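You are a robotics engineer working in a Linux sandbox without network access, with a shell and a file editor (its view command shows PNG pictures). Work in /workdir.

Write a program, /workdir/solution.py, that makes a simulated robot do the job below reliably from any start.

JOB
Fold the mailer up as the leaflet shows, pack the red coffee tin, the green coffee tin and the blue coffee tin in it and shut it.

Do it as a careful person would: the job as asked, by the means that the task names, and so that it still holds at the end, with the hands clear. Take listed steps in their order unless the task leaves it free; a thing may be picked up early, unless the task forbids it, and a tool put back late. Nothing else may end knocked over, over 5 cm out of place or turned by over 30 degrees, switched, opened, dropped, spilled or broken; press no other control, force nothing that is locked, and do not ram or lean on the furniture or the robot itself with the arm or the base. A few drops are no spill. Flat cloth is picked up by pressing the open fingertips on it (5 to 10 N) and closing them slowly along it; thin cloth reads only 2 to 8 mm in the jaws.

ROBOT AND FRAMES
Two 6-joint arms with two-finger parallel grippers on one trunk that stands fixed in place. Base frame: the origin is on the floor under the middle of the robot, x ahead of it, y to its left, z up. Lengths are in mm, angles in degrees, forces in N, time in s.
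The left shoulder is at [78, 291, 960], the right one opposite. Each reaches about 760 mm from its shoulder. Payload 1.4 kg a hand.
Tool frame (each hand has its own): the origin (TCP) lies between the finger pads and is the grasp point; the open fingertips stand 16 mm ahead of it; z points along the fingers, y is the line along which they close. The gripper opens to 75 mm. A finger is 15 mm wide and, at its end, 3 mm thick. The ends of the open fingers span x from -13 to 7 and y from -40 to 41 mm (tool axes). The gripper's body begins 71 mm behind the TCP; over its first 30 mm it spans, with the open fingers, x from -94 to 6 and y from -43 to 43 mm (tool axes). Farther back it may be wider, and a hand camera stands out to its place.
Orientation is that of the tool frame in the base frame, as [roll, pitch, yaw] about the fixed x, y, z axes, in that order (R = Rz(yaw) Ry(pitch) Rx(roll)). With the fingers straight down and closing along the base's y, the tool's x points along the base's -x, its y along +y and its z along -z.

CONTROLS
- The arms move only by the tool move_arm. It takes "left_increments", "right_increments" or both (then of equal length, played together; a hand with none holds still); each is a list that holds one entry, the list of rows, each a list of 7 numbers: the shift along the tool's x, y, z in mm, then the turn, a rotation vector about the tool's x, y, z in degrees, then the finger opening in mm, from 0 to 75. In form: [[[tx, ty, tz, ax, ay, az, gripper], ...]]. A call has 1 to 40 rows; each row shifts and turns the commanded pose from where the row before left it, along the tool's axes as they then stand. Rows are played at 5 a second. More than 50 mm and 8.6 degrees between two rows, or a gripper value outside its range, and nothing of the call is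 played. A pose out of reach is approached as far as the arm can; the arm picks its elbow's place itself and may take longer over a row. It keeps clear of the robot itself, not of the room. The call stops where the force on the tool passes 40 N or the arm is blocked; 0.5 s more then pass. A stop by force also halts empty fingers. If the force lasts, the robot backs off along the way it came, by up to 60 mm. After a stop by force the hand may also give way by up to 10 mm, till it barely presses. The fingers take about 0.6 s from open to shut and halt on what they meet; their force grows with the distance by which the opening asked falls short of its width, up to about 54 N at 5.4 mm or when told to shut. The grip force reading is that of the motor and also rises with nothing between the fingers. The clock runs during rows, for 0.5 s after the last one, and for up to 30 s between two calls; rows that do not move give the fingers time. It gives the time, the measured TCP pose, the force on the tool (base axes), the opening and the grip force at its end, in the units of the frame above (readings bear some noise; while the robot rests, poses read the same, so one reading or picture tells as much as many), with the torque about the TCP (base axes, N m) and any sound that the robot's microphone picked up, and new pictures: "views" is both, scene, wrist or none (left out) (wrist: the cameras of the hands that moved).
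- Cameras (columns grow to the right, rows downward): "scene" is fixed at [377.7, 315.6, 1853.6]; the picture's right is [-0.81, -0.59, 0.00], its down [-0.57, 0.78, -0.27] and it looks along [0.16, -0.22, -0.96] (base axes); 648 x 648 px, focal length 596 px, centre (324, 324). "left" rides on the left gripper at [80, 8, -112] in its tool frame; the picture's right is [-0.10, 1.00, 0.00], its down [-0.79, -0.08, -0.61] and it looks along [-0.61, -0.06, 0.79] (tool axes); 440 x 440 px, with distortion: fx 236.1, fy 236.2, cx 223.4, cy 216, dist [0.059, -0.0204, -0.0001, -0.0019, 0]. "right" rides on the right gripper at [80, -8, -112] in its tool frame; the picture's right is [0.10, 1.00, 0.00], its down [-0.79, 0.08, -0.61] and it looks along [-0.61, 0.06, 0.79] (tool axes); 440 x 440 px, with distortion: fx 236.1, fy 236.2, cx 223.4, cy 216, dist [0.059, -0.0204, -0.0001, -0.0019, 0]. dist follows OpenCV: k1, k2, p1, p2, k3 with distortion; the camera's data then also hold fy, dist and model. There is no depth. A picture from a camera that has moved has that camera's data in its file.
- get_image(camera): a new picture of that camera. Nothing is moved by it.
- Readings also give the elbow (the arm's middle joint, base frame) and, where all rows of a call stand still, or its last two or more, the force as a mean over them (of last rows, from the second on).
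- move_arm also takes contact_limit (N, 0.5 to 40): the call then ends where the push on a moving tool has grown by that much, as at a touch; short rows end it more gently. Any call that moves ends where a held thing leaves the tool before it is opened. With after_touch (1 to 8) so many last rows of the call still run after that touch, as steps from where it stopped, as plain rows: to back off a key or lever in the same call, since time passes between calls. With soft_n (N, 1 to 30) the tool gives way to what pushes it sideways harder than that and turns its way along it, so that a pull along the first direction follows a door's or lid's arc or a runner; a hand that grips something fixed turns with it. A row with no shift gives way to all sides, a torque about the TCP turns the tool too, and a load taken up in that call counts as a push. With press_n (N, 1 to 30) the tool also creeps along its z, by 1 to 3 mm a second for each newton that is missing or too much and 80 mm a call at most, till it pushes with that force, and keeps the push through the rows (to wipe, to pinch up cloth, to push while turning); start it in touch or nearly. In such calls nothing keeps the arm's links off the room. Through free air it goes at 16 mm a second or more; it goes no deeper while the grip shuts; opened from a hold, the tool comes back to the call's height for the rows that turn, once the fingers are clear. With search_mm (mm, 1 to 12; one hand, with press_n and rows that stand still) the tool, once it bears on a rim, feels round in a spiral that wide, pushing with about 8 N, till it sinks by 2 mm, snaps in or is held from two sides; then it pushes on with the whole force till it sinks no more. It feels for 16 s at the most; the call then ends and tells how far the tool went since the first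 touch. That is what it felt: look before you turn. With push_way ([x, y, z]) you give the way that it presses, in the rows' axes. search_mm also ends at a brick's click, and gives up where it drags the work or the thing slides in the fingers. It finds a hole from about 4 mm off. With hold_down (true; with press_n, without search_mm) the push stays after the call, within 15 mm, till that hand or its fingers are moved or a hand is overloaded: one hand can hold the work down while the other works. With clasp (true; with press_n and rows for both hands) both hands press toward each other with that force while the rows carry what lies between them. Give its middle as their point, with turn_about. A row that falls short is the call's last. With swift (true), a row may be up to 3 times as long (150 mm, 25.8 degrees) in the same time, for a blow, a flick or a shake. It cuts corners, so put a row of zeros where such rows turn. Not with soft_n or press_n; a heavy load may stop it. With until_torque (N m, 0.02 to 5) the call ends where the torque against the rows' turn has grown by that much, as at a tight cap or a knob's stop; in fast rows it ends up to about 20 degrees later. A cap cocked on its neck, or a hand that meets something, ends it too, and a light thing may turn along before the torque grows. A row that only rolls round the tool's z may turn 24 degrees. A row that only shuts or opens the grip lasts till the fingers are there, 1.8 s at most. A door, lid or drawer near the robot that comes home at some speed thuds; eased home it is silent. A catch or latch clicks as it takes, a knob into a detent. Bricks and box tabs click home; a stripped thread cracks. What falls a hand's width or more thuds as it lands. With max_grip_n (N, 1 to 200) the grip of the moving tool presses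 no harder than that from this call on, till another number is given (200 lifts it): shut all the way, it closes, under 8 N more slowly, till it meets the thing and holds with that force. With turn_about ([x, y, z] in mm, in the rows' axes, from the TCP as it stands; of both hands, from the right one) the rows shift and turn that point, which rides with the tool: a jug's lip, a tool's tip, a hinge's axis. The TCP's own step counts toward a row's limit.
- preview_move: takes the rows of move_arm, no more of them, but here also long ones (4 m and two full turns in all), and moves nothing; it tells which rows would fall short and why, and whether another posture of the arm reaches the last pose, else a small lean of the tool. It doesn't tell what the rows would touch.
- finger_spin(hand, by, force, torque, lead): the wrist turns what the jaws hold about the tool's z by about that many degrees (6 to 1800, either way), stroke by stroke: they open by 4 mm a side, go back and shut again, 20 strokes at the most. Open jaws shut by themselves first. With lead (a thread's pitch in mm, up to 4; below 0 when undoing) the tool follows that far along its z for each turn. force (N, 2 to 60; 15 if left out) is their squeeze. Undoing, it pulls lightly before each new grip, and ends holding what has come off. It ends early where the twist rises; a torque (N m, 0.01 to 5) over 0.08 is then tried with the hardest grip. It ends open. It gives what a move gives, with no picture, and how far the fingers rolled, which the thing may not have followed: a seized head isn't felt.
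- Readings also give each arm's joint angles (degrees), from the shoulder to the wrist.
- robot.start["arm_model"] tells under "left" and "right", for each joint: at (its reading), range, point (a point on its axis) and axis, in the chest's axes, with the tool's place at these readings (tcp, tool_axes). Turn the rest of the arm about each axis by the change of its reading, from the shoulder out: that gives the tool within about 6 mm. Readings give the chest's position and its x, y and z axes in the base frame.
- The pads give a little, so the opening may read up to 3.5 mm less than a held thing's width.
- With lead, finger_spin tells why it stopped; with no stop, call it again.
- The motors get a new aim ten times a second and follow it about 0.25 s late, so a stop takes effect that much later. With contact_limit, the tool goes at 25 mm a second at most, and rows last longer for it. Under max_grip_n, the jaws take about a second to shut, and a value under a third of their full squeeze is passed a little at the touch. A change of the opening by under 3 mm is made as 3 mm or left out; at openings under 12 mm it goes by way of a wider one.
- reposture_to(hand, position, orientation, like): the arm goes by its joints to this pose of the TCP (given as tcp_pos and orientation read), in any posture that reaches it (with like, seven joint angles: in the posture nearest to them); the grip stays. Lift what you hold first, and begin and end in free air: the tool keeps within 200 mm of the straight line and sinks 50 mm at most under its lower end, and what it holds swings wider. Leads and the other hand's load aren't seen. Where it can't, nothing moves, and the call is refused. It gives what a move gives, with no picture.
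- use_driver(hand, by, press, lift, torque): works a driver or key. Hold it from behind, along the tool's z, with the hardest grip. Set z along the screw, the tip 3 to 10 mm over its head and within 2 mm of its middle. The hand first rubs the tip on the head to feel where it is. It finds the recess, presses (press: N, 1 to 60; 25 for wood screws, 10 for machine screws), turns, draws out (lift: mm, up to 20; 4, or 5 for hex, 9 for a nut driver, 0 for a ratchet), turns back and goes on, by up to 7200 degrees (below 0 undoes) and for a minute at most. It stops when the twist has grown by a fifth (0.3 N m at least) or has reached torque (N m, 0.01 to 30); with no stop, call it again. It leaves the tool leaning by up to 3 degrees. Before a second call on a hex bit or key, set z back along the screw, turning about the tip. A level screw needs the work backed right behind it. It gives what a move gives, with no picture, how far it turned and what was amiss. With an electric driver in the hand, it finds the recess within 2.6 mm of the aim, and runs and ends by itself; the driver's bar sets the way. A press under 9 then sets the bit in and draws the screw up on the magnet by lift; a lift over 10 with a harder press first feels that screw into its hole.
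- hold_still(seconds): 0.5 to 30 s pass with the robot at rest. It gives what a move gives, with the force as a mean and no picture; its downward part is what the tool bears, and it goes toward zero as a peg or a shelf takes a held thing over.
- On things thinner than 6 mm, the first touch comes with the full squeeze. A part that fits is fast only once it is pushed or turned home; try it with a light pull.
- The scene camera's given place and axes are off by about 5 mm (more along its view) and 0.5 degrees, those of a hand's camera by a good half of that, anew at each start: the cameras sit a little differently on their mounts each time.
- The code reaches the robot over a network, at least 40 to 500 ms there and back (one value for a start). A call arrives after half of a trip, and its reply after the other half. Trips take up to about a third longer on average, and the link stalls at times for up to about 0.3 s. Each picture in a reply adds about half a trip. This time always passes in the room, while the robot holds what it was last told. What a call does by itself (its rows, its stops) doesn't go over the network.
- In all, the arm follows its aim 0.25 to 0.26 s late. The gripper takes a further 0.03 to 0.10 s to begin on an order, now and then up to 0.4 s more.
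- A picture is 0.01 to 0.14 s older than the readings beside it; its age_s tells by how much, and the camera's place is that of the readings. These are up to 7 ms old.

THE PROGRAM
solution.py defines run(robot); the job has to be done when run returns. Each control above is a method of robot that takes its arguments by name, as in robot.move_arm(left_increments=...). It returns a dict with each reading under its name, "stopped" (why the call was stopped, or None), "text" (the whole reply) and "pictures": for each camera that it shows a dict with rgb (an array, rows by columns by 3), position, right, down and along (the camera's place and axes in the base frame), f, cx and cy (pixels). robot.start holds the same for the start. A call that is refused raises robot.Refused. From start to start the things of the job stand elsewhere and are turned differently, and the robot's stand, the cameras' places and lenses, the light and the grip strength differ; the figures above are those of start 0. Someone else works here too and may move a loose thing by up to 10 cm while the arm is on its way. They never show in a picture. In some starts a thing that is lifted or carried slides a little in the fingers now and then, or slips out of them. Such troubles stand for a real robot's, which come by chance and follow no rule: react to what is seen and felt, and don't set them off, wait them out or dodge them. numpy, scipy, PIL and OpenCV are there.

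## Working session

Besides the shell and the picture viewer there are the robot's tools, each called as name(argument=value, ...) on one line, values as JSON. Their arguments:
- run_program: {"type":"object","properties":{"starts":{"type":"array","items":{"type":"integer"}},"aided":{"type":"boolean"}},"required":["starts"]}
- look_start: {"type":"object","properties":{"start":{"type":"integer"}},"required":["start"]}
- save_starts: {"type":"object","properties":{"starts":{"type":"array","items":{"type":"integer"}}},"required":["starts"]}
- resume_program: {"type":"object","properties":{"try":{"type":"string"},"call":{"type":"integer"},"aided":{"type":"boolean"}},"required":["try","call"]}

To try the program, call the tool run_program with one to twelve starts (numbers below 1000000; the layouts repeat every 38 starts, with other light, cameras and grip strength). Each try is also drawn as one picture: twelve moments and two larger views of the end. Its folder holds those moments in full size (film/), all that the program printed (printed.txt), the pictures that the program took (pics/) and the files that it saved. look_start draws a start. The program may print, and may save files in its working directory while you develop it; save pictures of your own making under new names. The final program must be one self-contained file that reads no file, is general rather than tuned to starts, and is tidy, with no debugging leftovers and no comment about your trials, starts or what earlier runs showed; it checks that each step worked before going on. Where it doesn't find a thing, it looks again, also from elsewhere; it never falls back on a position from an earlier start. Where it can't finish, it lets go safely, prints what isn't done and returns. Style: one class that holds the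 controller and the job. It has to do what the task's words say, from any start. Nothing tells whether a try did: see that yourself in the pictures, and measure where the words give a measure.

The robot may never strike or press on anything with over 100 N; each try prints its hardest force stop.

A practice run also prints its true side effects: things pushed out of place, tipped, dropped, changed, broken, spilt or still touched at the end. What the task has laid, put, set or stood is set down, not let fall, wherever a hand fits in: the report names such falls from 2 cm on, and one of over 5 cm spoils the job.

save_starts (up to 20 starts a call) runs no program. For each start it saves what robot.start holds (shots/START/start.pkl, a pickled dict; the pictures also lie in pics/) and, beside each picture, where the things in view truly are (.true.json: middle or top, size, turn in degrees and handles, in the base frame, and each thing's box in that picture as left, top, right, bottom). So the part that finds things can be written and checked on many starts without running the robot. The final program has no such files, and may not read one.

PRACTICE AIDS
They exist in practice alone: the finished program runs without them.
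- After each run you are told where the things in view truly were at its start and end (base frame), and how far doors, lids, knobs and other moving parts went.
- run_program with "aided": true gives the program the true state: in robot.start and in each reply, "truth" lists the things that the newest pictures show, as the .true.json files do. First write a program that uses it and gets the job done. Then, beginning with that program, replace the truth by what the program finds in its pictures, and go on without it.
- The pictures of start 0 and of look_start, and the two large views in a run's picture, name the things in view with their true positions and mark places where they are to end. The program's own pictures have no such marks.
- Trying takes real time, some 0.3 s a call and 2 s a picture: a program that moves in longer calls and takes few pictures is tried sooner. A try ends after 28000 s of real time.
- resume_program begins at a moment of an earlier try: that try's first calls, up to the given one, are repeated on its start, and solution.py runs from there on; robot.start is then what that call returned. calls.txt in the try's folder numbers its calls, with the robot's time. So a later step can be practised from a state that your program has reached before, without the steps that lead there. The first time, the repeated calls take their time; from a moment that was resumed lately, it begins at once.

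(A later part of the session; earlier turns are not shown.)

```bash
cd /workdir && cat p/a_geometry.py p/b_*.py
```

```text
"""Fold a roll-end mailer, pack three coffee tins in it and shut it.

Lengths are in mm and angles in degrees. The mailer's frame lies on the table under the
middle of its floor, with x to its right, y toward the lid and z up.
"""
import re
from collections import Counter, namedtuple
from functools import cache, partial

import cv2
import numpy as np
from numpy.linalg import inv, norm
from scipy import ndimage
from scipy.optimize import least_squares
from scipy.spatial.transform import Rotation

HANDS = ('left', 'right')
SIDE = {'left': -1, 'right': 1}
OTHER = {'left': 'right', 'right': 'left'}
X, Y, Z = np.eye(3)
TABLE = 740.0


# ---------------------------------------------------------------- poses

def sin(a):
    return np.sin(np.radians(a))


def cos(a):
    return np.cos(np.radians(a))


def unit(v):
    v = np.asarray(v, float)
    return v / np.maximum(norm(v, axis=-1, keepdims=True), 1e-9)


def dot(a, b):
    return (a * b).sum(-1)


def rot(axis, angle):
    return cv2.Rodrigues(unit(axis) * np.radians(angle))[0]


def axes(z, x):
    """The orientation with this z axis and an x axis as near to x as can be."""
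    z = unit(z)
    x = unit(x - z * dot(x, z))
    return np.column_stack([x, np.cross(z, x), z])


def pose(p=(0, 0, 0), R=np.eye(3)):
    T = np.eye(4)
    T[:3, :3], T[:3, 3] = R, p
    return T


def shift(x, y, z):
    return pose([x, y, z])


def motion(six):
    """The pose of a shift and a rotation vector."""
    return pose(six[:3], rot(six[3:], norm(six[3:])))


def twist(T):
    """The shift and the rotation vector of a pose."""
    return np.r_[T[:3, 3], Rotation.from_matrix(T[:3, :3]).as_rotvec(degrees=True)]


def about(p, axis, angle):
    R = rot(axis, angle)
    return pose(p - R @ p, R)


def carry(T, points):
    return np.asarray(points, float) @ T[:3, :3].T + T[:3, 3]


def on_table(x, y, yaw):
    return pose([x, y, TABLE], rot(Z, yaw))


def angle_of(y, x):
    return np.degrees(np.arctan2(y, x))


def place_of(T):
    return np.array([T[0, 3], T[1, 3], angle_of(T[1, 0], T[0, 0])])


def outside(polygon, points):
    """About how far points lie outside a convex polygon; below 0 inside it."""
    normals = unit(np.roll(polygon, -1, 0) - polygon)[:, ::-1] * [1, -1]
    normals *= np.sign(dot(polygon - polygon.mean(0), normals))[:, None]
    return (points @ normals.T - dot(polygon, normals)).max(-1)


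# ---------------------------------------------------------------- the mailer

Panel = namedtuple('Panel', 'parent hinge out outline')
HALF_CARD = 1.5


def make_panels():
    """The blank: each panel with the one it hangs on, its crease and its flat outline."""
    panels = {}

    def add(name, parent, hinge, out, outline):
        outline = np.array([[*p, HALF_CARD] for p in outline])
        if np.cross(outline[1] - outline[0], outline[2] - outline[1])[2] < 0:
            outline = outline[::-1]
        panels[name] = Panel(parent, np.array([*hinge, HALF_CARD]), np.array([*out, 0.]), outline)

    def band(half, a, b):
        return [(-half, a), (half, a), (half, b), (-half, b)]

    add('floor', None, (0, 0), (0, 0), band(108.3, -66.5, 66.5))
    add('front', 'floor', (0, -66.5), (0, -1), band(105, -128.7, -66.5))
    add('back', 'floor', (0, 66.5), (0, 1), band(105, 66.5, 129.5))
    add('lid', 'back', (0, 129.5), (0, 1), band(97.2, 129.5, 256.5))
    edge = [(92, 256.5), (92, 295), (86, 308), (73, 313.5)]
    add('tuck', 'lid', (0, 256.5), (0, 1), edge + [(-x, y) for x, y in edge[::-1]])
    for hand, s in SIDE.items():
        def add_side(name, parent, outline, f=1):
            add(f'{hand} {name}', parent, (s * outline[0][0], 0), (s, 0),
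                [(s * x, f * y) for x, y in outline])

        ear = [(105, 69), (166, 69), (166, 112), (143, 124.5), (105, 127)]
        add_side('front ear', 'front', ear, -1)
        add_side('back ear', 'back', ear)
        add_side('wall', 'floor', [(108.3, -66), (171.4, -66), (171.4, 66), (108.3, 66)])
        add_side('top', f'{hand} wall', [(171.4, -62.5), (178.2, -62.5), (178.2, 62.5), (171.4, 62.5)])
        add_side('inner', f'{hand} top', [(178.2, -62.5), (238, -60), (238, 60), (178.2, 62.5)])
        add_side('wing', 'lid', [(97.2, 130.5), (112, 137), (130, 153), (143, 172), (150, 188),
                                 (150, 232), (97.2, 251)])
    return panels


PANELS = make_panels()
NAMES = list(PANELS)


def panel_frames(fold):
    """Where each panel is taken by the angles of the creases."""
    frames = {'floor': np.eye(4)}
    for name, p in list(PANELS.items())[1:]:
        frames[name] = frames[p.parent]
        if fold.get(name):
            frames[name] = frames[name] @ about(p.hinge, [p.out[1], -p.out[0], 0], fold[name])
    return np.array(list(frames.values()))


def make_marks(step=10):
    """Points on the cut edges, creases and slots: place, way out, panel, panel beyond, is cut."""
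    lines = []
    for name, p in PANELS.items():
        for a, b in zip(p.outline, np.roll(p.outline, -1, 0)):
            out = np.cross(unit(b - a), Z)
            joined = [k for k, c in PANELS.items() if name in (k, c.parent) and c.parent
                      and abs(dot(c.out, out)) > .99 and abs(dot(a - c.hinge, c.out)) < .1]
            if not joined:
                lines.append((a, b, out, name, name, True))
            elif joined == [name]:
                lines.append((a, b, out, name, p.parent, False))
    for s in (-1, 1):
        for f in (-1, 1):
            a, b = np.array([[s * 101.3, f * y, HALF_CARD] for y in (24, 47)])
            lines.append((a, b, X, 'floor', 'floor', False))
    marks = [(a + (b - a) * (i + .5) / n, out, NAMES.index(own), NAMES.index(beyond), cut)
             for a, b, out, own, beyond, cut in lines if norm(b - a) > 14
             for n in [round(norm(b - a) / step)] for i in range(n)]
    return [np.array(column) for column in zip(*marks)]


MARK_AT, MARK_OUT, MARK_PANEL, MARK_BEYOND, MARK_CUT = make_marks()
OUTLINES = np.array([np.resize(p.outline, (8, 3)) for p in PANELS.values()])
OUTWARD = np.array([np.resize(np.cross(unit(np.roll(p.outline, -1, 0) - p.outline), Z), (8, 3))
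                    for p in PANELS.values()])


def card_distance(fold, points):
    """The least distance between points and the mailer folded thus."""
    frames = panel_frames(fold)
    p = (points - frames[:, None, :3, 3]) @ frames[:, :3, :3]
    beside = (p @ OUTWARD.transpose(0, 2, 1) - dot(OUTLINES, OUTWARD)[:, None]).max(2)
    return np.hypot(np.maximum(beside, 0), p[..., 2] - HALF_CARD).min() - HALF_CARD


def mark_points(frames, index=slice(None)):
    T = frames[MARK_PANEL[index]]
    return dot(T[:, :3, :3], MARK_AT[index, None]) + T[:, :3, 3]


# ---------------------------------------------------------------- seeing the mailer

STEP, RIM, LINE = range(3)   # any sharp change; flat card against wood; a thin dark line
Edges = namedtuple('Edges', 'index at lift along out kind')


def camera_pose(picture):
    u, _, v = np.linalg.svd(np.column_stack([picture['right'], picture['down'], picture['along']]))
    return pose(picture['position'], u @ v)


def project(picture, camera, points):
    c = (points - camera[:3, 3]) @ camera[:3, :3]
    x, y = (np.clip(c[..., i] / np.maximum(c[..., 2], 1), -1.5, 1.5) for i in (0, 1))
    if 'dist' in picture:
        k1, k2, p1, p2, k3 = picture['dist']
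        r = np.minimum(x * x + y * y, 2)
        g = 1 + r * (k1 + r * (k2 + r * k3))
        x, y = x * g + 2 * p1 * x * y + p2 * (r + 2 * x * x), y * g + p1 * (r + 2 * y * y) + 2 * p2 * x * y
    return np.stack([picture['f'] * x + picture['cx'] - .5,
                     picture.get('fy', picture['f']) * y + picture['cy'] - .5], -1)


def sample(image, pixels):
    q = pixels.reshape(len(pixels), -1, 2).astype(np.float32)
    return cv2.remap(image, q, None, cv2.INTER_LINEAR).reshape(*pixels.shape[:-1], -1)


def with_layers(picture):
    """Adds log brightness, log red over blue, and a mask of what is brown as wood and card are."""
    rgb = cv2.GaussianBlur(picture['rgb'].astype(np.float32), (0, 0), .6) + 4
    light, tint = np.log(rgb.sum(2)), np.log(rgb[..., 0] / rgb[..., 2])
    brown = (cv2.GaussianBlur(tint, (0, 0), 1.2) > .25) & (rgb.sum(2) > 90)
    brown = cv2.morphologyEx(brown.astype(np.uint8), cv2.MORPH_CLOSE, np.ones((7, 7), np.uint8))
    brown = cv2.erode(brown, np.ones((5, 5), np.uint8), borderValue=0)
    return dict(picture, layers=np.dstack([light, tint, brown.astype(np.float32)]))


def card_before(frames, eye, points):
    """How far before each point the eye's ray meets each panel; -inf where it misses."""
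    R, origin = frames[:, :3, :3], frames[:, None, :3, 3]
    e, p = (eye - origin) @ R, (points - origin) @ R
    t = (HALF_CARD - e[..., 2]) / (p[..., 2] - e[..., 2] + 1e-9)
    hit = e + t[..., None] * (p - e)
    inside = (hit @ OUTWARD.transpose(0, 2, 1) < dot(OUTLINES, OUTWARD)[:, None] + .5).all(2)
    return np.where(inside & (t > 0), (1 - t) * norm(points - eye, axis=1), -np.inf)


def visible_edges(fold, eye):
    """The marks that an eye sees of the mailer folded thus, and what each should look like."""
    frames = panel_frames(fold)
    at = mark_points(frames)
    out = dot(frames[MARK_PANEL, :3, :3], MARK_OUT[:, None])
    face, beyond = frames[MARK_PANEL, :3, 2], frames[MARK_BEYOND, :3, 2]
    along, sight = np.cross(face, out), unit(eye - at)
    seen = (card_before(frames, eye, at).max(0) < 2) & (abs(dot(along, sight)) < .85)
    past = card_before(frames, eye, at + 4 * out)
    slit = MARK_CUT & (abs(past) < 1).any(0)
    rim = MARK_CUT & np.isinf(past).all(0) & (face[:, 2] > .995) & (at[:, 2] < 15)
    crease = ~MARK_CUT & (dot(face, beyond) > cos(30))
    face, beyond = (n * np.sign(dot(n, sight))[:, None] for n in (face, beyond))
    lift = HALF_CARD * (face + beyond) / np.maximum(1 + dot(face, beyond), 1)[:, None]
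    lift[MARK_CUT & ~rim & ~slit & (dot(out, sight) > 0)] = 0
    lift[slit] += HALF_CARD * out[slit]
    for hand in HANDS:
        for name, way in (('top', 1), ('inner', -1)):   # these two creases show as one band
            twin = crease & (MARK_PANEL == NAMES.index(f'{hand} {name}'))
            lift[twin] -= 3.4 * way * out[twin]
    kind = np.select([slit | crease, rim], [LINE, RIM], STEP)
    return Edges(np.nonzero(seen)[0], *(a[seen] for a in (at, lift, along, out, kind)))


def edge_answers(picture, camera, edges, reach):
    """How well each mark is matched at offsets across it (NaN where it is covered).

    Also gives the offsets, the marks' pixels, and the pixels per mm across them.
    """
    at = edges.at + edges.lift
    pixel = project(picture, camera, at)
    along = project(picture, camera, at + edges.along) - pixel
    across = unit(along[:, ::-1] * [1, -1])
    across *= np.where(dot(project(picture, camera, at + edges.out) - pixel, across) < 0, -1, 1)[:, None]
    across *= picture['f'] / np.maximum((at - camera[:3, 3]) @ camera[:3, 2], 50)[:, None]
    offsets = np.arange(-reach - 8, reach + 8.1, .5)
    grid = (pixel[:, None, None] + across[:, None, None] * offsets[:, None, None]
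            + along[:, None, None] * np.linspace(-4, 4, 7)[:, None])
    light, tint, brown = np.moveaxis(sample(picture['layers'], grid).mean(2), -1, 0)
    smooth = ndimage.gaussian_filter1d
    rim = smooth(tint, 3, order=1) * 62
    step = np.sqrt(smooth((smooth(light, 2, order=1) * 30) ** 2 + (rim * .6) ** 2, 3))
    line = smooth(light, 4, order=2) * 420
    answer = np.choose(edges.kind[:, None], [step, rim, line])
    answer[ndimage.minimum_filter1d(brown, 17) < .99] = np.nan
    return answer[:, 16:-16], offsets[16:-16], pixel, across


def support(picture, camera, fold, slack=1.5):
    """For each mark, from -1 where the picture denies it to 1 where it shows it; NaN if hidden."""
    edges = visible_edges(fold, camera[:3, 3])
    votes = np.full(len(MARK_AT), np.nan)
    if len(edges.index):
        answer = edge_answers(picture, camera, edges, slack)[0].max(1)
        votes[edges.index] = 2 * np.clip(answer, 0, 1) - 1
    return votes


def search_place(picture, camera, fold, reach, turns, cell=2.):
    """The shift and turn along the table that best lay the mailer's low edges on the picture."""
    eye, r = camera[:3, 3], int(reach / cell)
    middle = r + int(380 / cell)
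    ticks = np.arange(-middle, middle + 1) * cell
    plane = np.stack(np.broadcast_arrays(ticks, ticks[:, None], 3.), -1)
    light, tint, brown = np.moveaxis(sample(picture['layers'], project(picture, camera, plane)), -1, 0)
    brown = ndimage.minimum_filter(brown, 5) > .99

    def slope(layer, *order):
        return ndimage.gaussian_filter(layer, 2.4 / cell, order=order) / cell ** sum(order)

    tx, ty, lx, ly = slope(tint, 0, 1), slope(tint, 1, 0), slope(light, 0, 1), slope(light, 1, 0)
    lxx, lxy, lyy = slope(light, 0, 2), slope(light, 1, 1), slope(light, 2, 0)
    maps = {}

    def answers(kind, sector):
        if (kind, sector) not in maps:
            c, s = cos(sector * 22.5), sin(sector * 22.5)
            rim = (c * tx + s * ty) * 45
            a = (np.hypot((c * lx + s * ly) * 22, rim * .6) if kind == STEP else
                 rim if kind == RIM else np.maximum((c * c * lxx + 2 * c * s * lxy + s * s * lyy) * 150, 0))
            a = np.where(brown, np.clip(a, -1, 1) - .25 * (kind != RIM), 0).astype(np.float32)
            maps[kind, sector] = cv2.GaussianBlur(a, (0, 0), 1)
        return maps[kind, sector]

    def onto_plane(points):
        return (eye + (points - eye) * (eye[2] - 3) / (eye[2] - points[:, 2:]))[:, :2]

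    edges = visible_edges(fold, eye)
    low = edges.at[:, 2] < 80
    best = (-np.inf,)
    for turn in turns:
        at, along, out = (a[low] @ rot(Z, turn).T for a in (edges.at + edges.lift, edges.along, edges.out))
        spot = onto_plane(at)
        across = (onto_plane(at + along) - spot)[:, ::-1] * [1, -1]
        across *= np.where(dot(across, out[:, :2]) < 0, -1, 1)[:, None]
        sectors = np.round(np.degrees(np.arctan2(across[:, 1], across[:, 0])) / 22.5).astype(int) % 16
        cells = np.clip(np.round(spot / cell).astype(int) + middle, r, 2 * middle - r)
        total = sum(answers(k, s)[j - r:j + r + 1, i - r:i + r + 1]
                    for k, s, (i, j) in zip(edges.kind[low], sectors, cells))
        j, i = np.unravel_index(total.argmax(), total.shape)
        best = max(best, (total[j, i], (i - r) * cell, (j - r) * cell, turn))
    return pose([best[1], best[2], 0], rot(Z, best[3]))


def fit_edges(picture, model, spread, start=None, reaches=(10, 7, 5, 3, 3)):
    """Fits the numbers x of model(x) -> (camera, fold) to the picture; spread is their prior.

    Gives them with their covariance and the count of marks that agree.
    """
    x = np.zeros(len(spread)) if start is None else np.array(start, float)
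    prior = np.diag(1. / np.square(spread))
    weight, agree = prior, 0
    for reach in reaches:
        camera, fold = model(x)
        edges = visible_edges(fold, camera[:3, 3])
        answer, offsets, pixel, across = edge_answers(picture, camera, edges, reach)
        answer = np.nan_to_num(answer)
        rows = np.arange(len(answer))
        peak = np.clip(((np.clip(answer, 0, 1.5) + .05 * answer) * np.exp(-.5 * (offsets / reach) ** 2)).argmax(1),
                       1, len(offsets) - 2)
        a, b, c = (answer[rows, peak + k] for k in (-1, 0, 1))
        found = offsets[peak] + .5 * np.clip(.5 * (a - c) / np.minimum(a - 2 * b + c, -1e-6), -2, 2)
        trust = np.clip(b, 0, 1) ** 2 * (b > .3) * (abs(found) < reach - .5)
        gap = found * norm(across, axis=1)

        def moved(dx):
            camera, fold = model(x + dx)
            points = mark_points(panel_frames(fold), edges.index) + edges.lift
            return dot(project(picture, camera, points) - pixel, unit(across))

        J = np.array([moved(dx) / .01 for dx in np.eye(len(x)) * .01]).T
        dx, scale = np.zeros(len(x)), max(.7, reach / 4)
        for _ in range(8):
            w = trust / (1 + ((gap - J @ dx) / scale) ** 2)
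            weight = J.T * w @ J + prior
            dx = np.linalg.solve(weight, J.T * w @ gap - prior @ x)
        x, agree = x + dx, int(((abs(gap - J @ dx) < 1) & (trust > 0)).sum())
    return x, inv(weight), agree


def fit_camera(picture, camera, spread):
    """The camera's true pose over the flat blank, from a near guess."""
    x, covariance, agree = fit_edges(picture, lambda x: (camera @ motion(x), {}), spread)
    return camera @ motion(x), covariance, agree


def search_creases(picture, camera, fold, doubt):
    """Tries each doubtful crease through its angles, from the floor outward."""
    fold, expected = dict(fold), fold
    for name in NAMES:
        if doubt.get(name, 0) > 4:
            span = min(3 * doubt[name], 120)
            step = 1.5 if name in ('back', 'lid') else 3
            angles = np.unique(np.clip(expected[name] + np.arange(-span, span + .1, step), -70, 140))
            scores = [np.nansum(support(picture, camera, {**fold, name: a}, 3) + .4)
                      - ((a - expected[name]) / doubt[name]) ** 2 for a in angles]
            fold[name] = angles[np.argmax(scores)]
    return fold


def fit_mailer(picture, camera, place, fold, doubt, reach):
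    """The mailer's place and creases, from a guess and the doubt about each crease.

    Also gives the share of the marks that agree, and the sum of their votes.
    """
    names = list(doubt)
    place = place @ search_place(picture, inv(place) @ camera, fold, reach, np.arange(-reach / 6, reach / 6 + 1, 2))

    def model(x):
        return (inv(place @ pose([x[0], x[1], 0], rot(Z, x[2]))) @ camera,
                {**fold, **{k: fold[k] + a for k, a in zip(names, x[3:])}})

    spread = np.r_[10, 10, 3, [doubt[k] for k in names]]
    x = np.zeros(len(spread))
    for reaches in ((7, 5), (5, 4, 3, 3)):
        view, guess = model(x)
        guess = search_creases(picture, view, guess, doubt)
        x[3:] = [guess[k] - fold[k] for k in names]
        x, _, agree = fit_edges(picture, model, spread, x, reaches)
    view, found = model(x)
    votes = support(picture, view, found)
    shown = max(np.isfinite(votes).sum(), .7 * len(visible_edges(found, view[:3, 3]).index))
    return camera @ inv(view), found, agree / shown, np.nansum(votes + .4)
```

```bash
cd /workdir && cat p/c_*.py p/d_*.py p/e_*.py
```

```text
# ---------------------------------------------------------------- seeing the other things

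TIN_RADIUS, TIN_HEIGHT, BOARD_HEIGHT = 27.5, 37., 10.
COLOURS = ('red', 'green', 'blue')


def tin_distance(top, points):
    return np.hypot(np.maximum(norm(points[..., :2] - top[:2], axis=-1) - TIN_RADIUS, 0),
                    np.maximum(points[..., 2] - top[2], 0))


def top_view(picture, camera, xs, ys, z):
    """The log colours that the picture shows on a level plane; 0 outside it."""
    rgb = cv2.GaussianBlur(picture['rgb'].astype(np.float32), (0, 0), .7) + 4
    plane = np.stack(np.broadcast_arrays(xs[:, None], ys, TABLE + z), -1)
    return sample(np.log(rgb), project(picture, camera, plane))


def find_lids(picture, camera, xs, ys, z, count):
    """The likeliest tins with their lids at height z, each as (score, place, colour)."""
    cell = xs[1] - xs[0]
    ticks = np.arange(-int(36 / cell), int(36 / cell) + 1) * cell
    radius, bearing = np.hypot(ticks, ticks[:, None]), np.arctan2(ticks, ticks[:, None])
    top, foot = (top_view(picture, camera, xs, ys, level) for level in (z, z - TIN_HEIGHT))
    glare = np.log(np.median(picture['rgb'][..., 0]) + 4.)

    def painted(view):
        r, g, b = np.moveaxis(view, -1, 0)
        signs = [(r - g) - 1.3 * (g - b) - .1, np.minimum(g - r, g - b) - .03, b - r - .2,
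                 np.minimum(b - glare, b - r + .3)]
        return np.clip(8 * np.max(signs, 0) + .5, 0, 1) * (view.max(2) > 3)

    def mean(layer, weights):
        return cv2.filter2D(layer.astype(np.float32), -1, (weights / weights.sum()).astype(np.float32))

    dx, dy = (ndimage.gaussian_filter(top.min(2), 1.2 / cell, order=o) / cell for o in ((1, 0), (0, 1)))
    ring = np.exp(-.5 * ((radius - TIN_RADIUS + 2) / 2) ** 2)
    rim = [mean(np.minimum(10 * abs(dx * np.cos(a) + dy * np.sin(a)), 1), ring * (np.cos(bearing - a) > cos(15)))
           for a in np.arange(12) * np.pi / 6]
    rim = np.sort(rim, 0)[:10].mean(0)
    score = (.6 * mean(painted(top), radius < 23) + .2 * mean(painted(foot), radius < 23)
             - .7 * mean(painted(top), abs(radius - 33) < 2) + .6 * rim)
    grid, eye = np.stack(np.broadcast_arrays(xs[:, None], ys), -1), camera[:3, 3]
    lids = []
    for _ in range(count):
        near = norm(grid - grid.reshape(-1, 2)[score.argmax()], axis=-1)
        place = grid.reshape(-1, 2)[np.where(near < 5, rim + .5 * score, -9).argmax()]
        colour = np.median(top[near < 22], 0)
        lids.append((score.max(), place, colour - colour.mean()))
        for depth in (0, TIN_HEIGHT):
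            shown = place + (eye[:2] - place) * depth / (eye[2] - TABLE - z + depth)
            score[norm(grid - shown, axis=-1) < (50 if depth == 0 else 25)] = -9
    return lids


def find_leaflet(picture, camera):
    """The outline of the white stand behind the mailer, as it shows on the table, or None."""
    xs, ys = np.arange(300, 1000, 4.), np.arange(-400, 700, 4.)
    view = top_view(picture, camera, xs, ys, 0)
    tint, light = view[..., 0] - view[..., 2], view.mean(2)
    table = (xs[:, None] < 650) & (light > 0)
    white = (tint < .4 * np.median(tint[table])) & (light > np.median(light[table]) - .3) & (xs[:, None] > 600)
    white = ndimage.binary_closing(ndimage.binary_opening(white, iterations=2), iterations=2)
    labels, count = ndimage.label(white)
    if not count:
        return None
    i, j = np.nonzero(labels == 1 + np.bincount(labels[white] - 1).argmax())
    hull = cv2.convexHull(np.column_stack([xs[i], ys[j]]).astype(np.float32))[:, 0]
    corners = cv2.approxPolyDP(hull, 4, True)[:, 0].astype(float)
    return corners if len(corners) > 2 else None


def find_fingertip(picture, guess):
    """The middle of the last bit of the dark finger whose end lies near this pixel, or None."""
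    x0, y0 = int(guess[0]) - 22, int(guess[1]) - 20
    grey = picture['rgb'][y0:y0 + 46, x0:x0 + 45].astype(np.float32).sum(2)
    dark, bright = np.percentile(grey[-8:], 10), np.median(grey[:8])
    square = np.ones((3, 3))
    labels, _ = ndimage.label(ndimage.binary_opening(grey < dark + .4 * (bright - dark), square), square)
    foot = labels[-2][labels[-2] > 0]
    if bright < 2 * dark + 30 or not len(foot):
        return None
    finger = labels == np.bincount(foot).argmax()
    top = finger.any(1).argmax()
    near = ndimage.binary_dilation(finger, square, 2)
    around, core = ndimage.binary_dilation(near, square, 2) & ~near, ndimage.binary_erosion(finger, square)
    around[top + 8:], core[top + 10:] = False, False
    if not 4 <= top <= 34 or not core.any():
        return None
    dark, bright = np.median(grey[core]), np.median(grey[around])
    cover = np.clip((bright - grey) / max(bright - dark, 1), 0, 1) * near
    rows = np.arange(47)
    depth = np.interp(45 * (picture['f'] / 236) ** 2, np.r_[0, np.cumsum(cover.sum(1))] + rows * 1e-6, rows)
    return np.array([x0, y0]) + ndimage.center_of_mass(np.clip(depth - rows[:-1], 0, 1)[:, None] * cover)[::-1]


# ---------------------------------------------------------------- the arms

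TIP = np.array([2.5, 0, 14])                           # the end of the shut fingers, tool frame
STIFFNESS = np.array([300, 380, 220, 13, 13.5, 10.])   # of the joints, N m / rad
FLEX = .13                                             # give that the joints' readings miss
UPPER_ARM, FOREARM, ELBOW_BEND = 264., 252.2, 13.77
BULK = np.array([[85, 0, -122, 25], [-44, 0, -166, 40], [-10, 30, -90, 22], [-10, -30, -90, 22],
                 [-75, 30, -90, 22], [-75, -30, -90, 22], [0, 0, 10, 12.]])   # balls round a hand
Way = namedtuple('Way', 'pose grip force at', defaults=(None, None, None, TIP))


def shoulder(hand):
    return np.array([60., -300. * SIDE[hand], 960.])


def bearings(azimuth):
    zero = np.zeros_like(azimuth)
    return np.stack([cos(azimuth), sin(azimuth), zero], -1), np.stack([-sin(azimuth), cos(azimuth), zero], -1)


def solve_arm(hand, T):
    """The joint angles for tool poses in the base frame, and how far the arm is stretched."""
    x, z = T[..., :3, 0], T[..., :3, 2]
    wrist = T[..., :3, 3] - 166.5 * z - 44 * x - shoulder(hand)
    azimuth = angle_of(wrist[..., 1], wrist[..., 0])
    radial, across = bearings(azimuth)
    pitch = angle_of(dot(z, radial), z[..., 2]) % 360
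    link = radial * sin(pitch)[..., None] + Z * cos(pitch)[..., None]
    r, h = dot(wrist - 73.9 * link, radial) - 20, (wrist - 73.9 * link)[..., 2]
    stretch = np.hypot(r, h)
    elbow = np.degrees(np.arccos(np.clip(
        (stretch ** 2 - UPPER_ARM ** 2 - FOREARM ** 2) / (2 * UPPER_ARM * FOREARM), -1, 1)))
    q2 = angle_of(r, h) - angle_of(FOREARM * sin(elbow), UPPER_ARM + FOREARM * cos(elbow))
    q3 = elbow + ELBOW_BEND
    q5 = np.degrees(np.arcsin(np.clip(dot(z, across), -1, 1)))
    x0 = np.cross(across, link)
    return np.stack([azimuth, q2, q3, pitch - q2 - q3, q5, angle_of(dot(x, np.cross(z, x0)), dot(x, x0))], -1), stretch


def joints(hand, T):
    return solve_arm(hand, T)[0]


def arm_chain(hand, q):
    """The points from shoulder to wrist, and the tool's pose, for one set of joint angles."""
    radial, across = bearings(q[0])
    upper, fore, link = (radial * sin(a) + Z * cos(a) for a in (q[1], q[1] + q[2] - ELBOW_BEND, q[1:4].sum()))
    chain = np.cumsum([shoulder(hand) + 20 * radial, UPPER_ARM * upper, FOREARM * fore, 73.9 * link], 0)
    z, x0 = link * cos(q[4]) + across * sin(q[4]), np.cross(across, link)
    x = x0 * cos(q[5]) + np.cross(z, x0) * sin(q[5])
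    return chain, pose(chain[-1] + 166.5 * z + 44 * x, axes(z, x))


def tool_at(hand, q):
    return arm_chain(hand, q)[1]


def reach_margin(hand, T, offsets):
    """About how many mm tool poses keep from the arm's limits and from the robot's trunk."""
    q, stretch = solve_arm(hand, T)
    balls = T[..., :3, :3] @ BULK[:, :3].T + T[..., :3, 3:]
    trunk = np.hypot(np.maximum(balls[..., 0, :] - 150, 0), np.maximum(balls[..., 2, :] - 850, 0)) - BULK[:, 3]
    wrist = T[..., :3, 3] - 166.5 * T[..., :3, 2] - 44 * T[..., :3, 0]
    chest = np.hypot(np.maximum(wrist[..., 0] - 60, 0), np.maximum(abs(wrist[..., 1]) - 200, 0)) - 115
    spare = 3 * ([118, 175, 88, 88, 118] - abs(q - offsets)[..., 1:])
    return np.min([trunk.min(-1), chest, spare.min(-1), UPPER_ARM + FOREARM - stretch], 0)


def joint_lead(hand, q, force, at):
    """How far the soft joints must be led for the tool point to push with this force."""
    J = np.array([carry(tool_at(hand, q + d), at) - carry(tool_at(hand, q), at) for d in np.eye(6) * .01])
    return np.degrees(J / 1000 / np.radians(.01) @ force / STIFFNESS) * (1 + FLEX)


@cache
def hand_points(hand, grip):
    """Points on the fingers, the gripper's body, the camera and the wrist, tool frame."""
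    points = []
    for z in np.arange(14, -72, -7.):
        back = np.interp(-z, [-16, 0, 24, 39, 48, 50], [-3, -20, -40, -60, -85, -94])
        thick = np.interp(14 - z, [0, 20, 40, 65, 85], [2.75, 6, 11, 21, 24])
        for x in np.linspace(back, 7, max(2, int((7 - back) / 14))):
            y = min(grip / 2 + (thick if x > -45 else min(thick, 10)), max(43, grip / 2 + 3))
            points += [(x, y, z), (x, -y, z)]
    points += [(x, y, z) for x in np.linspace(-94, 6, 6) for y in (-43, 0, 43) for z in (-71, -101)]
    points += [(85 + x, y - 8 * SIDE[hand], z - 122) for x in (-17, 17) for y in (-15, 15) for z in (-17, 17)]
    points += [(x, 0, -118) for x in range(0, 70, 15)]
    points += [(33 * cos(a) - 44, 33 * sin(a), z) for a in range(0, 360, 45) for z in (-125, -165, -195)]
    return np.array(points)


def arm_points(hand, T):
    """Points on the wrist motor, which juts out sideways, and under the forearm, base frame."""
    q = joints(hand, T)
    (_, elbow, bend, wrist), across = arm_chain(hand, q)[0], bearings(q[0])[1]
    out = unit(np.cross(T[:3, 2], across))
    ring = np.arange(0, 360, 45)[:, None]
    motor = [wrist + out * length + 28 * (across * cos(ring) + np.cross(out, across) * sin(ring)) for length in (50, 78)]
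    under = unit(np.cross(across, bend - elbow))
    return np.concatenate(motor + [p + 42 * (across * cos(ring) + under * sin(ring)) for p in np.linspace(elbow, bend, 6)])


def tip_at(p, R, at=TIP):
    """The tool pose that puts a tool point at p."""
    return pose(np.asarray(p, float) - R @ at, R)


def across_jaws(hand, lean, yaw=0, ahead=0):
    """Leaning in from the hand's own side, camera toward the robot, jaws closing across the mailer."""
    s = SIDE[hand]
    return rot(X, ahead) @ rot(Z, -s * yaw) @ axes([-s * sin(lean), 0, -cos(lean)], -Y)


def along_jaws(hand, lean, ahead=0, yaw=0):
    """Leaning in from the hand's own side, camera outward, jaws closing from front to back."""
    s = SIDE[hand]
    return rot(Z, -s * yaw) @ rot(X, ahead) @ axes([-s * sin(lean), 0, -cos(lean)], s * X)


def leaning(azimuth, lean, spin=0):
    """Leaning out along an azimuth with the camera behind, then spun about the fingers."""
    return rot(Z, azimuth) @ axes([sin(lean), 0, -cos(lean)], -X) @ rot(Z, spin)


# ---------------------------------------------------------------- the controller and the job

SPOTS = {'red': (-58, -12), 'green': (58, -12), 'blue': (0, 5)}   # where the tins go in the mailer
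EDGES = {'right inner': (238, 0), 'front': (-55, -128.7), 'left inner': (-238, 0), 'left wing': (-150, 195)}
TRIES = 7
PARKS = (45, 70, 20, -50)   # how far an arm may be swung outward to clear the view
LOCKED = {'wall': 90, 'top': 81, 'inner': 98, 'front ear': 90, 'back ear': 90}
STATIONS = np.array([(x, y, yaw) for x in range(330, 491, 10) for y in range(0, 301, 10)
                     for yaw in range(-110, -54, 5)], float)


class Packer:
    """Looks, does the first step that is still to be done, and looks again.

    Poses given to go and travel are in the mailer's frame. A step that goes wrong raises
    RuntimeError and is tried again; LookupError means that the job cannot go on.
    """

    def __init__(self, robot):
        self.robot, self.reply = robot, robot.start
        self.offsets = {h: np.zeros(6) for h in HANDS}      # true less read joint angles
        self.mounts = {h: np.eye(4) for h in HANDS}         # true against given camera poses
        self.command = {h: self.reading(h) for h in HANDS}  # what the robot was told
        self.target = dict(self.command)                    # where the tool should truly be
        self.lead = {h: np.zeros(6) for h in HANDS}
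        self.grip = {h: 75. for h in HANDS}
        self.astray = True                                  # the commands aren't known exactly
        self.clicks = 0
        self.camera = camera_pose(robot.start['pictures']['scene'])
        self.picture = None
        self.place = on_table(400, 120, -90)
        self.fold = dict.fromkeys(NAMES[1:], 0.)
        self.doubt = {}                                     # about what the last step has left
        self.maybe = []                                     # what else it may have left
        self.done = set()                                   # what is done but hardly shows
        self.attempts, self.attempt = Counter(), 0
        self.tins, self.packed = {}, {}                     # loose: base frame; packed: mailer's frame
        self.board, self.leaflet = None, None
        self.nearest = 0.                                   # the mailer's least x for the table's edge
        self.rehearsal, self.stages = None, {}

    # ------------------------------------------------------------ moving

    def reading(self, hand):
        R = Rotation.from_euler('xyz', self.reply[f'{hand}_orientation'], degrees=True).as_matrix()
        return pose(self.reply[f'{hand}_tcp_pos'], R)

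    def true_joints(self, hand):
        q = joints(hand, self.reading(hand))
        return q + self.offsets[hand] - FLEX * (joints(hand, self.command[hand]) - q)

    def now(self, hand):
        if self.rehearsal is not None:
            return self.aim(hand)
        return inv(self.place) @ tool_at(hand, self.true_joints(hand))

    def aim(self, hand):
        return inv(self.place) @ self.target[hand]

    def reach(self, hand, T):
        return reach_margin(hand, T, self.offsets[hand])

    def width(self, hand):
        return self.reply[f'{hand}_grip_width']

    def load(self, hand):
        """The force and the torque on the tool, in the mailer's axes."""
        force = self.reply.get(f'{hand}_mean force', self.reply[f'{hand}_contact_force'])
        return force @ self.place[:3, :3], self.reply[f'{hand}_torque'] @ self.place[:3, :3]

    def check(self, fine, trouble):
        if not fine and self.rehearsal is None:
            raise RuntimeError(trouble)

    def settle(self, hand):
        """Takes the place where the tool is as the one it was told."""
        self.command[hand], self.lead[hand] = self.reading(hand), np.zeros(6)
        self.target[hand] = tool_at(hand, self.true_joints(hand))

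    def rows_to(self, ways, step, turn, by_joints):
        """The rows, equally many for each hand, that lead on to these ways."""
        legs, count = {}, 1
        for hand, way in ways.items():
            start = self.target[hand]
            end = start if way.pose is None else self.place @ way.pose
            lead = self.lead[hand] if way.pose is None else np.zeros(6)
            if way.force is not None:
                lead = joint_lead(hand, joints(hand, end), self.place[:3, :3] @ way.force, way.at)
            if way.grip is not None:
                self.grip[hand] = float(np.clip(way.grip, 0, 75))
            legs[hand] = start, end, lead

        def commands(hand, n):
            start, end, lead = legs[hand]
            first, last, whole = joints(hand, start), joints(hand, end), twist(inv(start) @ end)
            return [self.command[hand]] + [
                tool_at(hand, (first + (last - first) * t if by_joints else joints(hand, start @ motion(whole * t)))
                        - self.offsets[hand] + self.lead[hand] + (lead - self.lead[hand]) * t)
                for t in np.arange(1, n + 1) / n]

        while True:
            chains = {hand: commands(hand, count) for hand in legs}
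            rows = {hand: [twist(inv(a) @ b) for a, b in zip(c, c[1:])] for hand, c in chains.items()}
            longest = max(max(norm(r[:3]) / step, norm(r[3:]) / turn) for rs in rows.values() for r in rs)
            if longest < 1.15:
                break
            self.check(count < 200, 'no smooth way for the arm')
            count = int(np.ceil(count * longest))
        for hand, (_, end, lead) in legs.items():
            self.command[hand], self.target[hand], self.lead[hand] = chains[hand][-1], end, lead
        return {hand: [[*map(float, r), self.grip[hand]] for r in rs] for hand, rs in rows.items()}

    def go(self, plan, step=30, turn=7, rest=0, by_joints=False, holding=False, **options):
        """Leads each hand of the plan through its ways (or plain poses), in rows of about step mm."""
        plan = {hand: [w if isinstance(w, Way) else Way(w) for w in ways] for hand, ways in plan.items()}
        if self.rehearsal is not None:
            for hand, ways in plan.items():
                for way in ways:
                    before = self.aim(hand)
                    self.grip[hand] = self.grip[hand] if way.grip is None else way.grip
                    self.target[hand] = self.target[hand] if way.pose is None else self.place @ way.pose
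                    self.rehearsal.append((hand, self.aim(hand) if by_joints else before, self.aim(hand),
                                           self.grip[hand]))
            return
        rows, ends = {hand: [] for hand in plan}, []
        for k in range(max(map(len, plan.values()))):
            leg = self.rows_to({h: ways[min(k, len(ways) - 1)] for h, ways in plan.items()}, step, turn, by_joints)
            for hand in plan:
                rows[hand] += leg[hand]
            ends.append(len(rows[hand]))
        for hand in plan:
            rows[hand] += [[0.] * 6 + [self.grip[hand]]] * rest
        views = options.pop('views', 'none')
        for first in range(0, ends[-1] + rest, 40):
            shown = {'views': views} if first + 40 >= ends[-1] + rest and views != 'none' else {}
            self.reply = self.robot.move_arm(
                **{f'{hand}_increments': [rows[hand][first:first + 40]] for hand in plan}, **options, **shown)
            self.clicks += str(self.reply.get('heard')).count('click')
            stopped = self.reply['stopped']
            if stopped or 'out of reach' in self.reply['text']:
                slipped = bool(stopped) and 'left the tool' in stopped
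                for hand in HANDS if stopped and not slipped else plan:
                    self.settle(hand)
                self.astray = True
                self.check(slipped and not holding, stopped or 'out of reach')
                row = re.search(r'row (\d+)', stopped)
                k = np.searchsorted(ends, first + int(row.group(1))) if row else 0
                self.go({hand: ways[min(k, len(ways) - 1):] for hand, ways in plan.items()},
                        step, turn, rest, by_joints, views=views, **options)
                return

    def keep_off(self, points, but=None):
        """How far each point (base frame) keeps from the loose tins, their board and the leaflet."""
        flat, height = points[..., :2], points[..., 2] - TABLE
        gaps = [tin_distance(top, points) for colour, top in self.tins.items() if colour != but]
        if self.board is not None:
            gaps.append(np.hypot(np.maximum(outside(self.board, flat), 0), np.maximum(height - BOARD_HEIGHT, 0)))
        if self.leaflet is not None:
            gaps.append(outside(self.leaflet, flat - height[..., None] * [.3, 0]))
        return np.min(gaps + [np.full(height.shape, 999.)], 0)

    def room(self, hand, T, grip=0, tips=0, place=None, but=None):
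        """The least of a pose's reach margin and its hand's distance to things; tips mm are left out."""
        place = self.place if place is None else place
        points = hand_points(hand, grip)
        T = place @ T
        points = np.r_[carry(T, points[points[:, 2] <= 14 - tips]), arm_points(hand, T)]
        near = carry(inv(place), points)
        return min(self.reach(hand, T), self.keep_off(points, but).min(), near[:, 2].min(),
                   card_distance(self.fold, near),
                   *(tin_distance([*spot, TIN_HEIGHT + 3], near).min() for spot in self.packed.values()))

    def raised(self, hand, T, by):
        """The pose that the tool has after the arm is swung up at the shoulder."""
        return inv(self.place) @ tool_at(hand, joints(hand, self.place @ T) + [0, -by, by / 3, 0, 0, 0])

    def route(self, hand, T, grip, wanted):
        """Poses that lead by the joints to T with room to spare, or with as much as there is."""
        start = self.aim(hand)
        if self.rehearsal is not None:
            return [T]
        wanted = min(wanted, self.room(hand, start, grip) - 3, self.room(hand, T, grip) - 3)

        def room_along(poses):
            q = [joints(hand, self.place @ A) for A in [start] + poses]
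            return min(self.room(hand, inv(self.place) @ tool_at(hand, a + (b - a) * t), grip)
                       for a, b in zip(q, q[1:]) for t in np.arange(1, 11) / 10)

        best = (-np.inf, None)
        for up, down in ((0, 0), (0, 12), (12, 0), (12, 12), (0, 26), (26, 0), (26, 26), (40, 40)):
            poses = [self.raised(hand, start, up)] * (up > 0) + [self.raised(hand, T, down)] * (down > 0) + [T]
            best = max(best, (room_along(poses), poses), key=lambda c: c[0])
            if best[0] >= wanted:
                break
        return best[1]

    def travel(self, plan, grip=0, wanted=25, **options):
        """Takes each hand of the plan through free air to its pose."""
        self.go({hand: [Way(A, grip) for A in self.route(hand, T, self.grip[hand] if grip is None else grip, wanted)]
                 for hand, T in plan.items()}, by_joints=True, **options)

    def park(self, azimuths=PARKS):
        """Raises the hands to where the arms hide the least of the work from the scene camera."""
        eye = self.camera[:3, 3]
        work = np.array([*carry(self.place, mark_points(panel_frames(self.fold))[::4]), *self.tins.values()])
        if not self.tins:
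            work = np.array([(x, y, TABLE) for x in range(250, 700, 60) for y in range(-400, 450, 60)])
        sight = unit(work - eye)

        def hidden(hand, q):
            chain, T = arm_chain(hand, q)
            chain = np.r_[chain, carry(T, [[-44, 0, -90], [0, 0, 0], [85, 0, -122]])]
            body = np.linspace(chain[:-1], chain[1:], 5).reshape(-1, 3) - eye
            return np.clip(85 - norm(np.cross(body[:, None], sight), axis=-1).min(0), 0, 40).sum()

        postures = {hand: min((np.array([-SIDE[hand] * a, 5, 90, 80, 0, 0.]) for a in azimuths if a > 0 or hand == 'left'),
                              key=partial(hidden, hand)) for hand in HANDS}
        try:
            self.travel({hand: inv(self.place) @ tool_at(hand, q) for hand, q in postures.items()}, None, max_grip_n=200)
        except RuntimeError as trouble:
            print(f'parking: {trouble}')
            self.let_go()
        if self.astray:
            for hand, q in postures.items():
                self.reposture(hand, q)
            self.astray = False

    def reposture(self, hand, true):
        """Goes to these true joint angles by an absolute command, which ends any doubt about it."""
        q, s = true - self.offsets[hand], SIDE[hand]
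        self.command[hand], self.target[hand], self.lead[hand] = tool_at(hand, q), tool_at(hand, true), np.zeros(6)
        self.reply = self.robot.reposture_to(
            hand=hand, position=self.command[hand][:3, 3].tolist(),
            orientation=Rotation.from_matrix(self.command[hand][:3, :3]).as_euler('xyz', degrees=True).tolist(),
            like=np.array([s * q[0], q[1], 0, q[2], q[3], 90 - s * q[4], s * q[5]]).tolist())

    def let_go(self):
        """Eases off, opens the fingers a little and backs both hands out of the work."""
        for hand in HANDS:
            T = self.now(hand)
            gripping = self.width(hand) > self.grip[hand] + 1.5
            grip = min(self.width(hand) + 20, 75) if gripping else self.grip[hand]
            if gripping or self.room(hand, T, grip) < 35:
                ways = [T @ shift(0, 0, -80), shift(0, 0, 80) @ T, shift(0, 0, 50) @ T @ shift(0, 0, -50),
                        self.raised(hand, T, 14)]
                out = max(ways, key=lambda A: min(self.room(hand, A, grip), 40) + A[2, 3] / 50)
                try:
                    self.go({hand: [Way(T, grip), T, T, out]}, step=15, by_joints=True, max_grip_n=200)
                except RuntimeError as trouble:
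                    print(f'backing the {hand} hand out: {trouble}')
```

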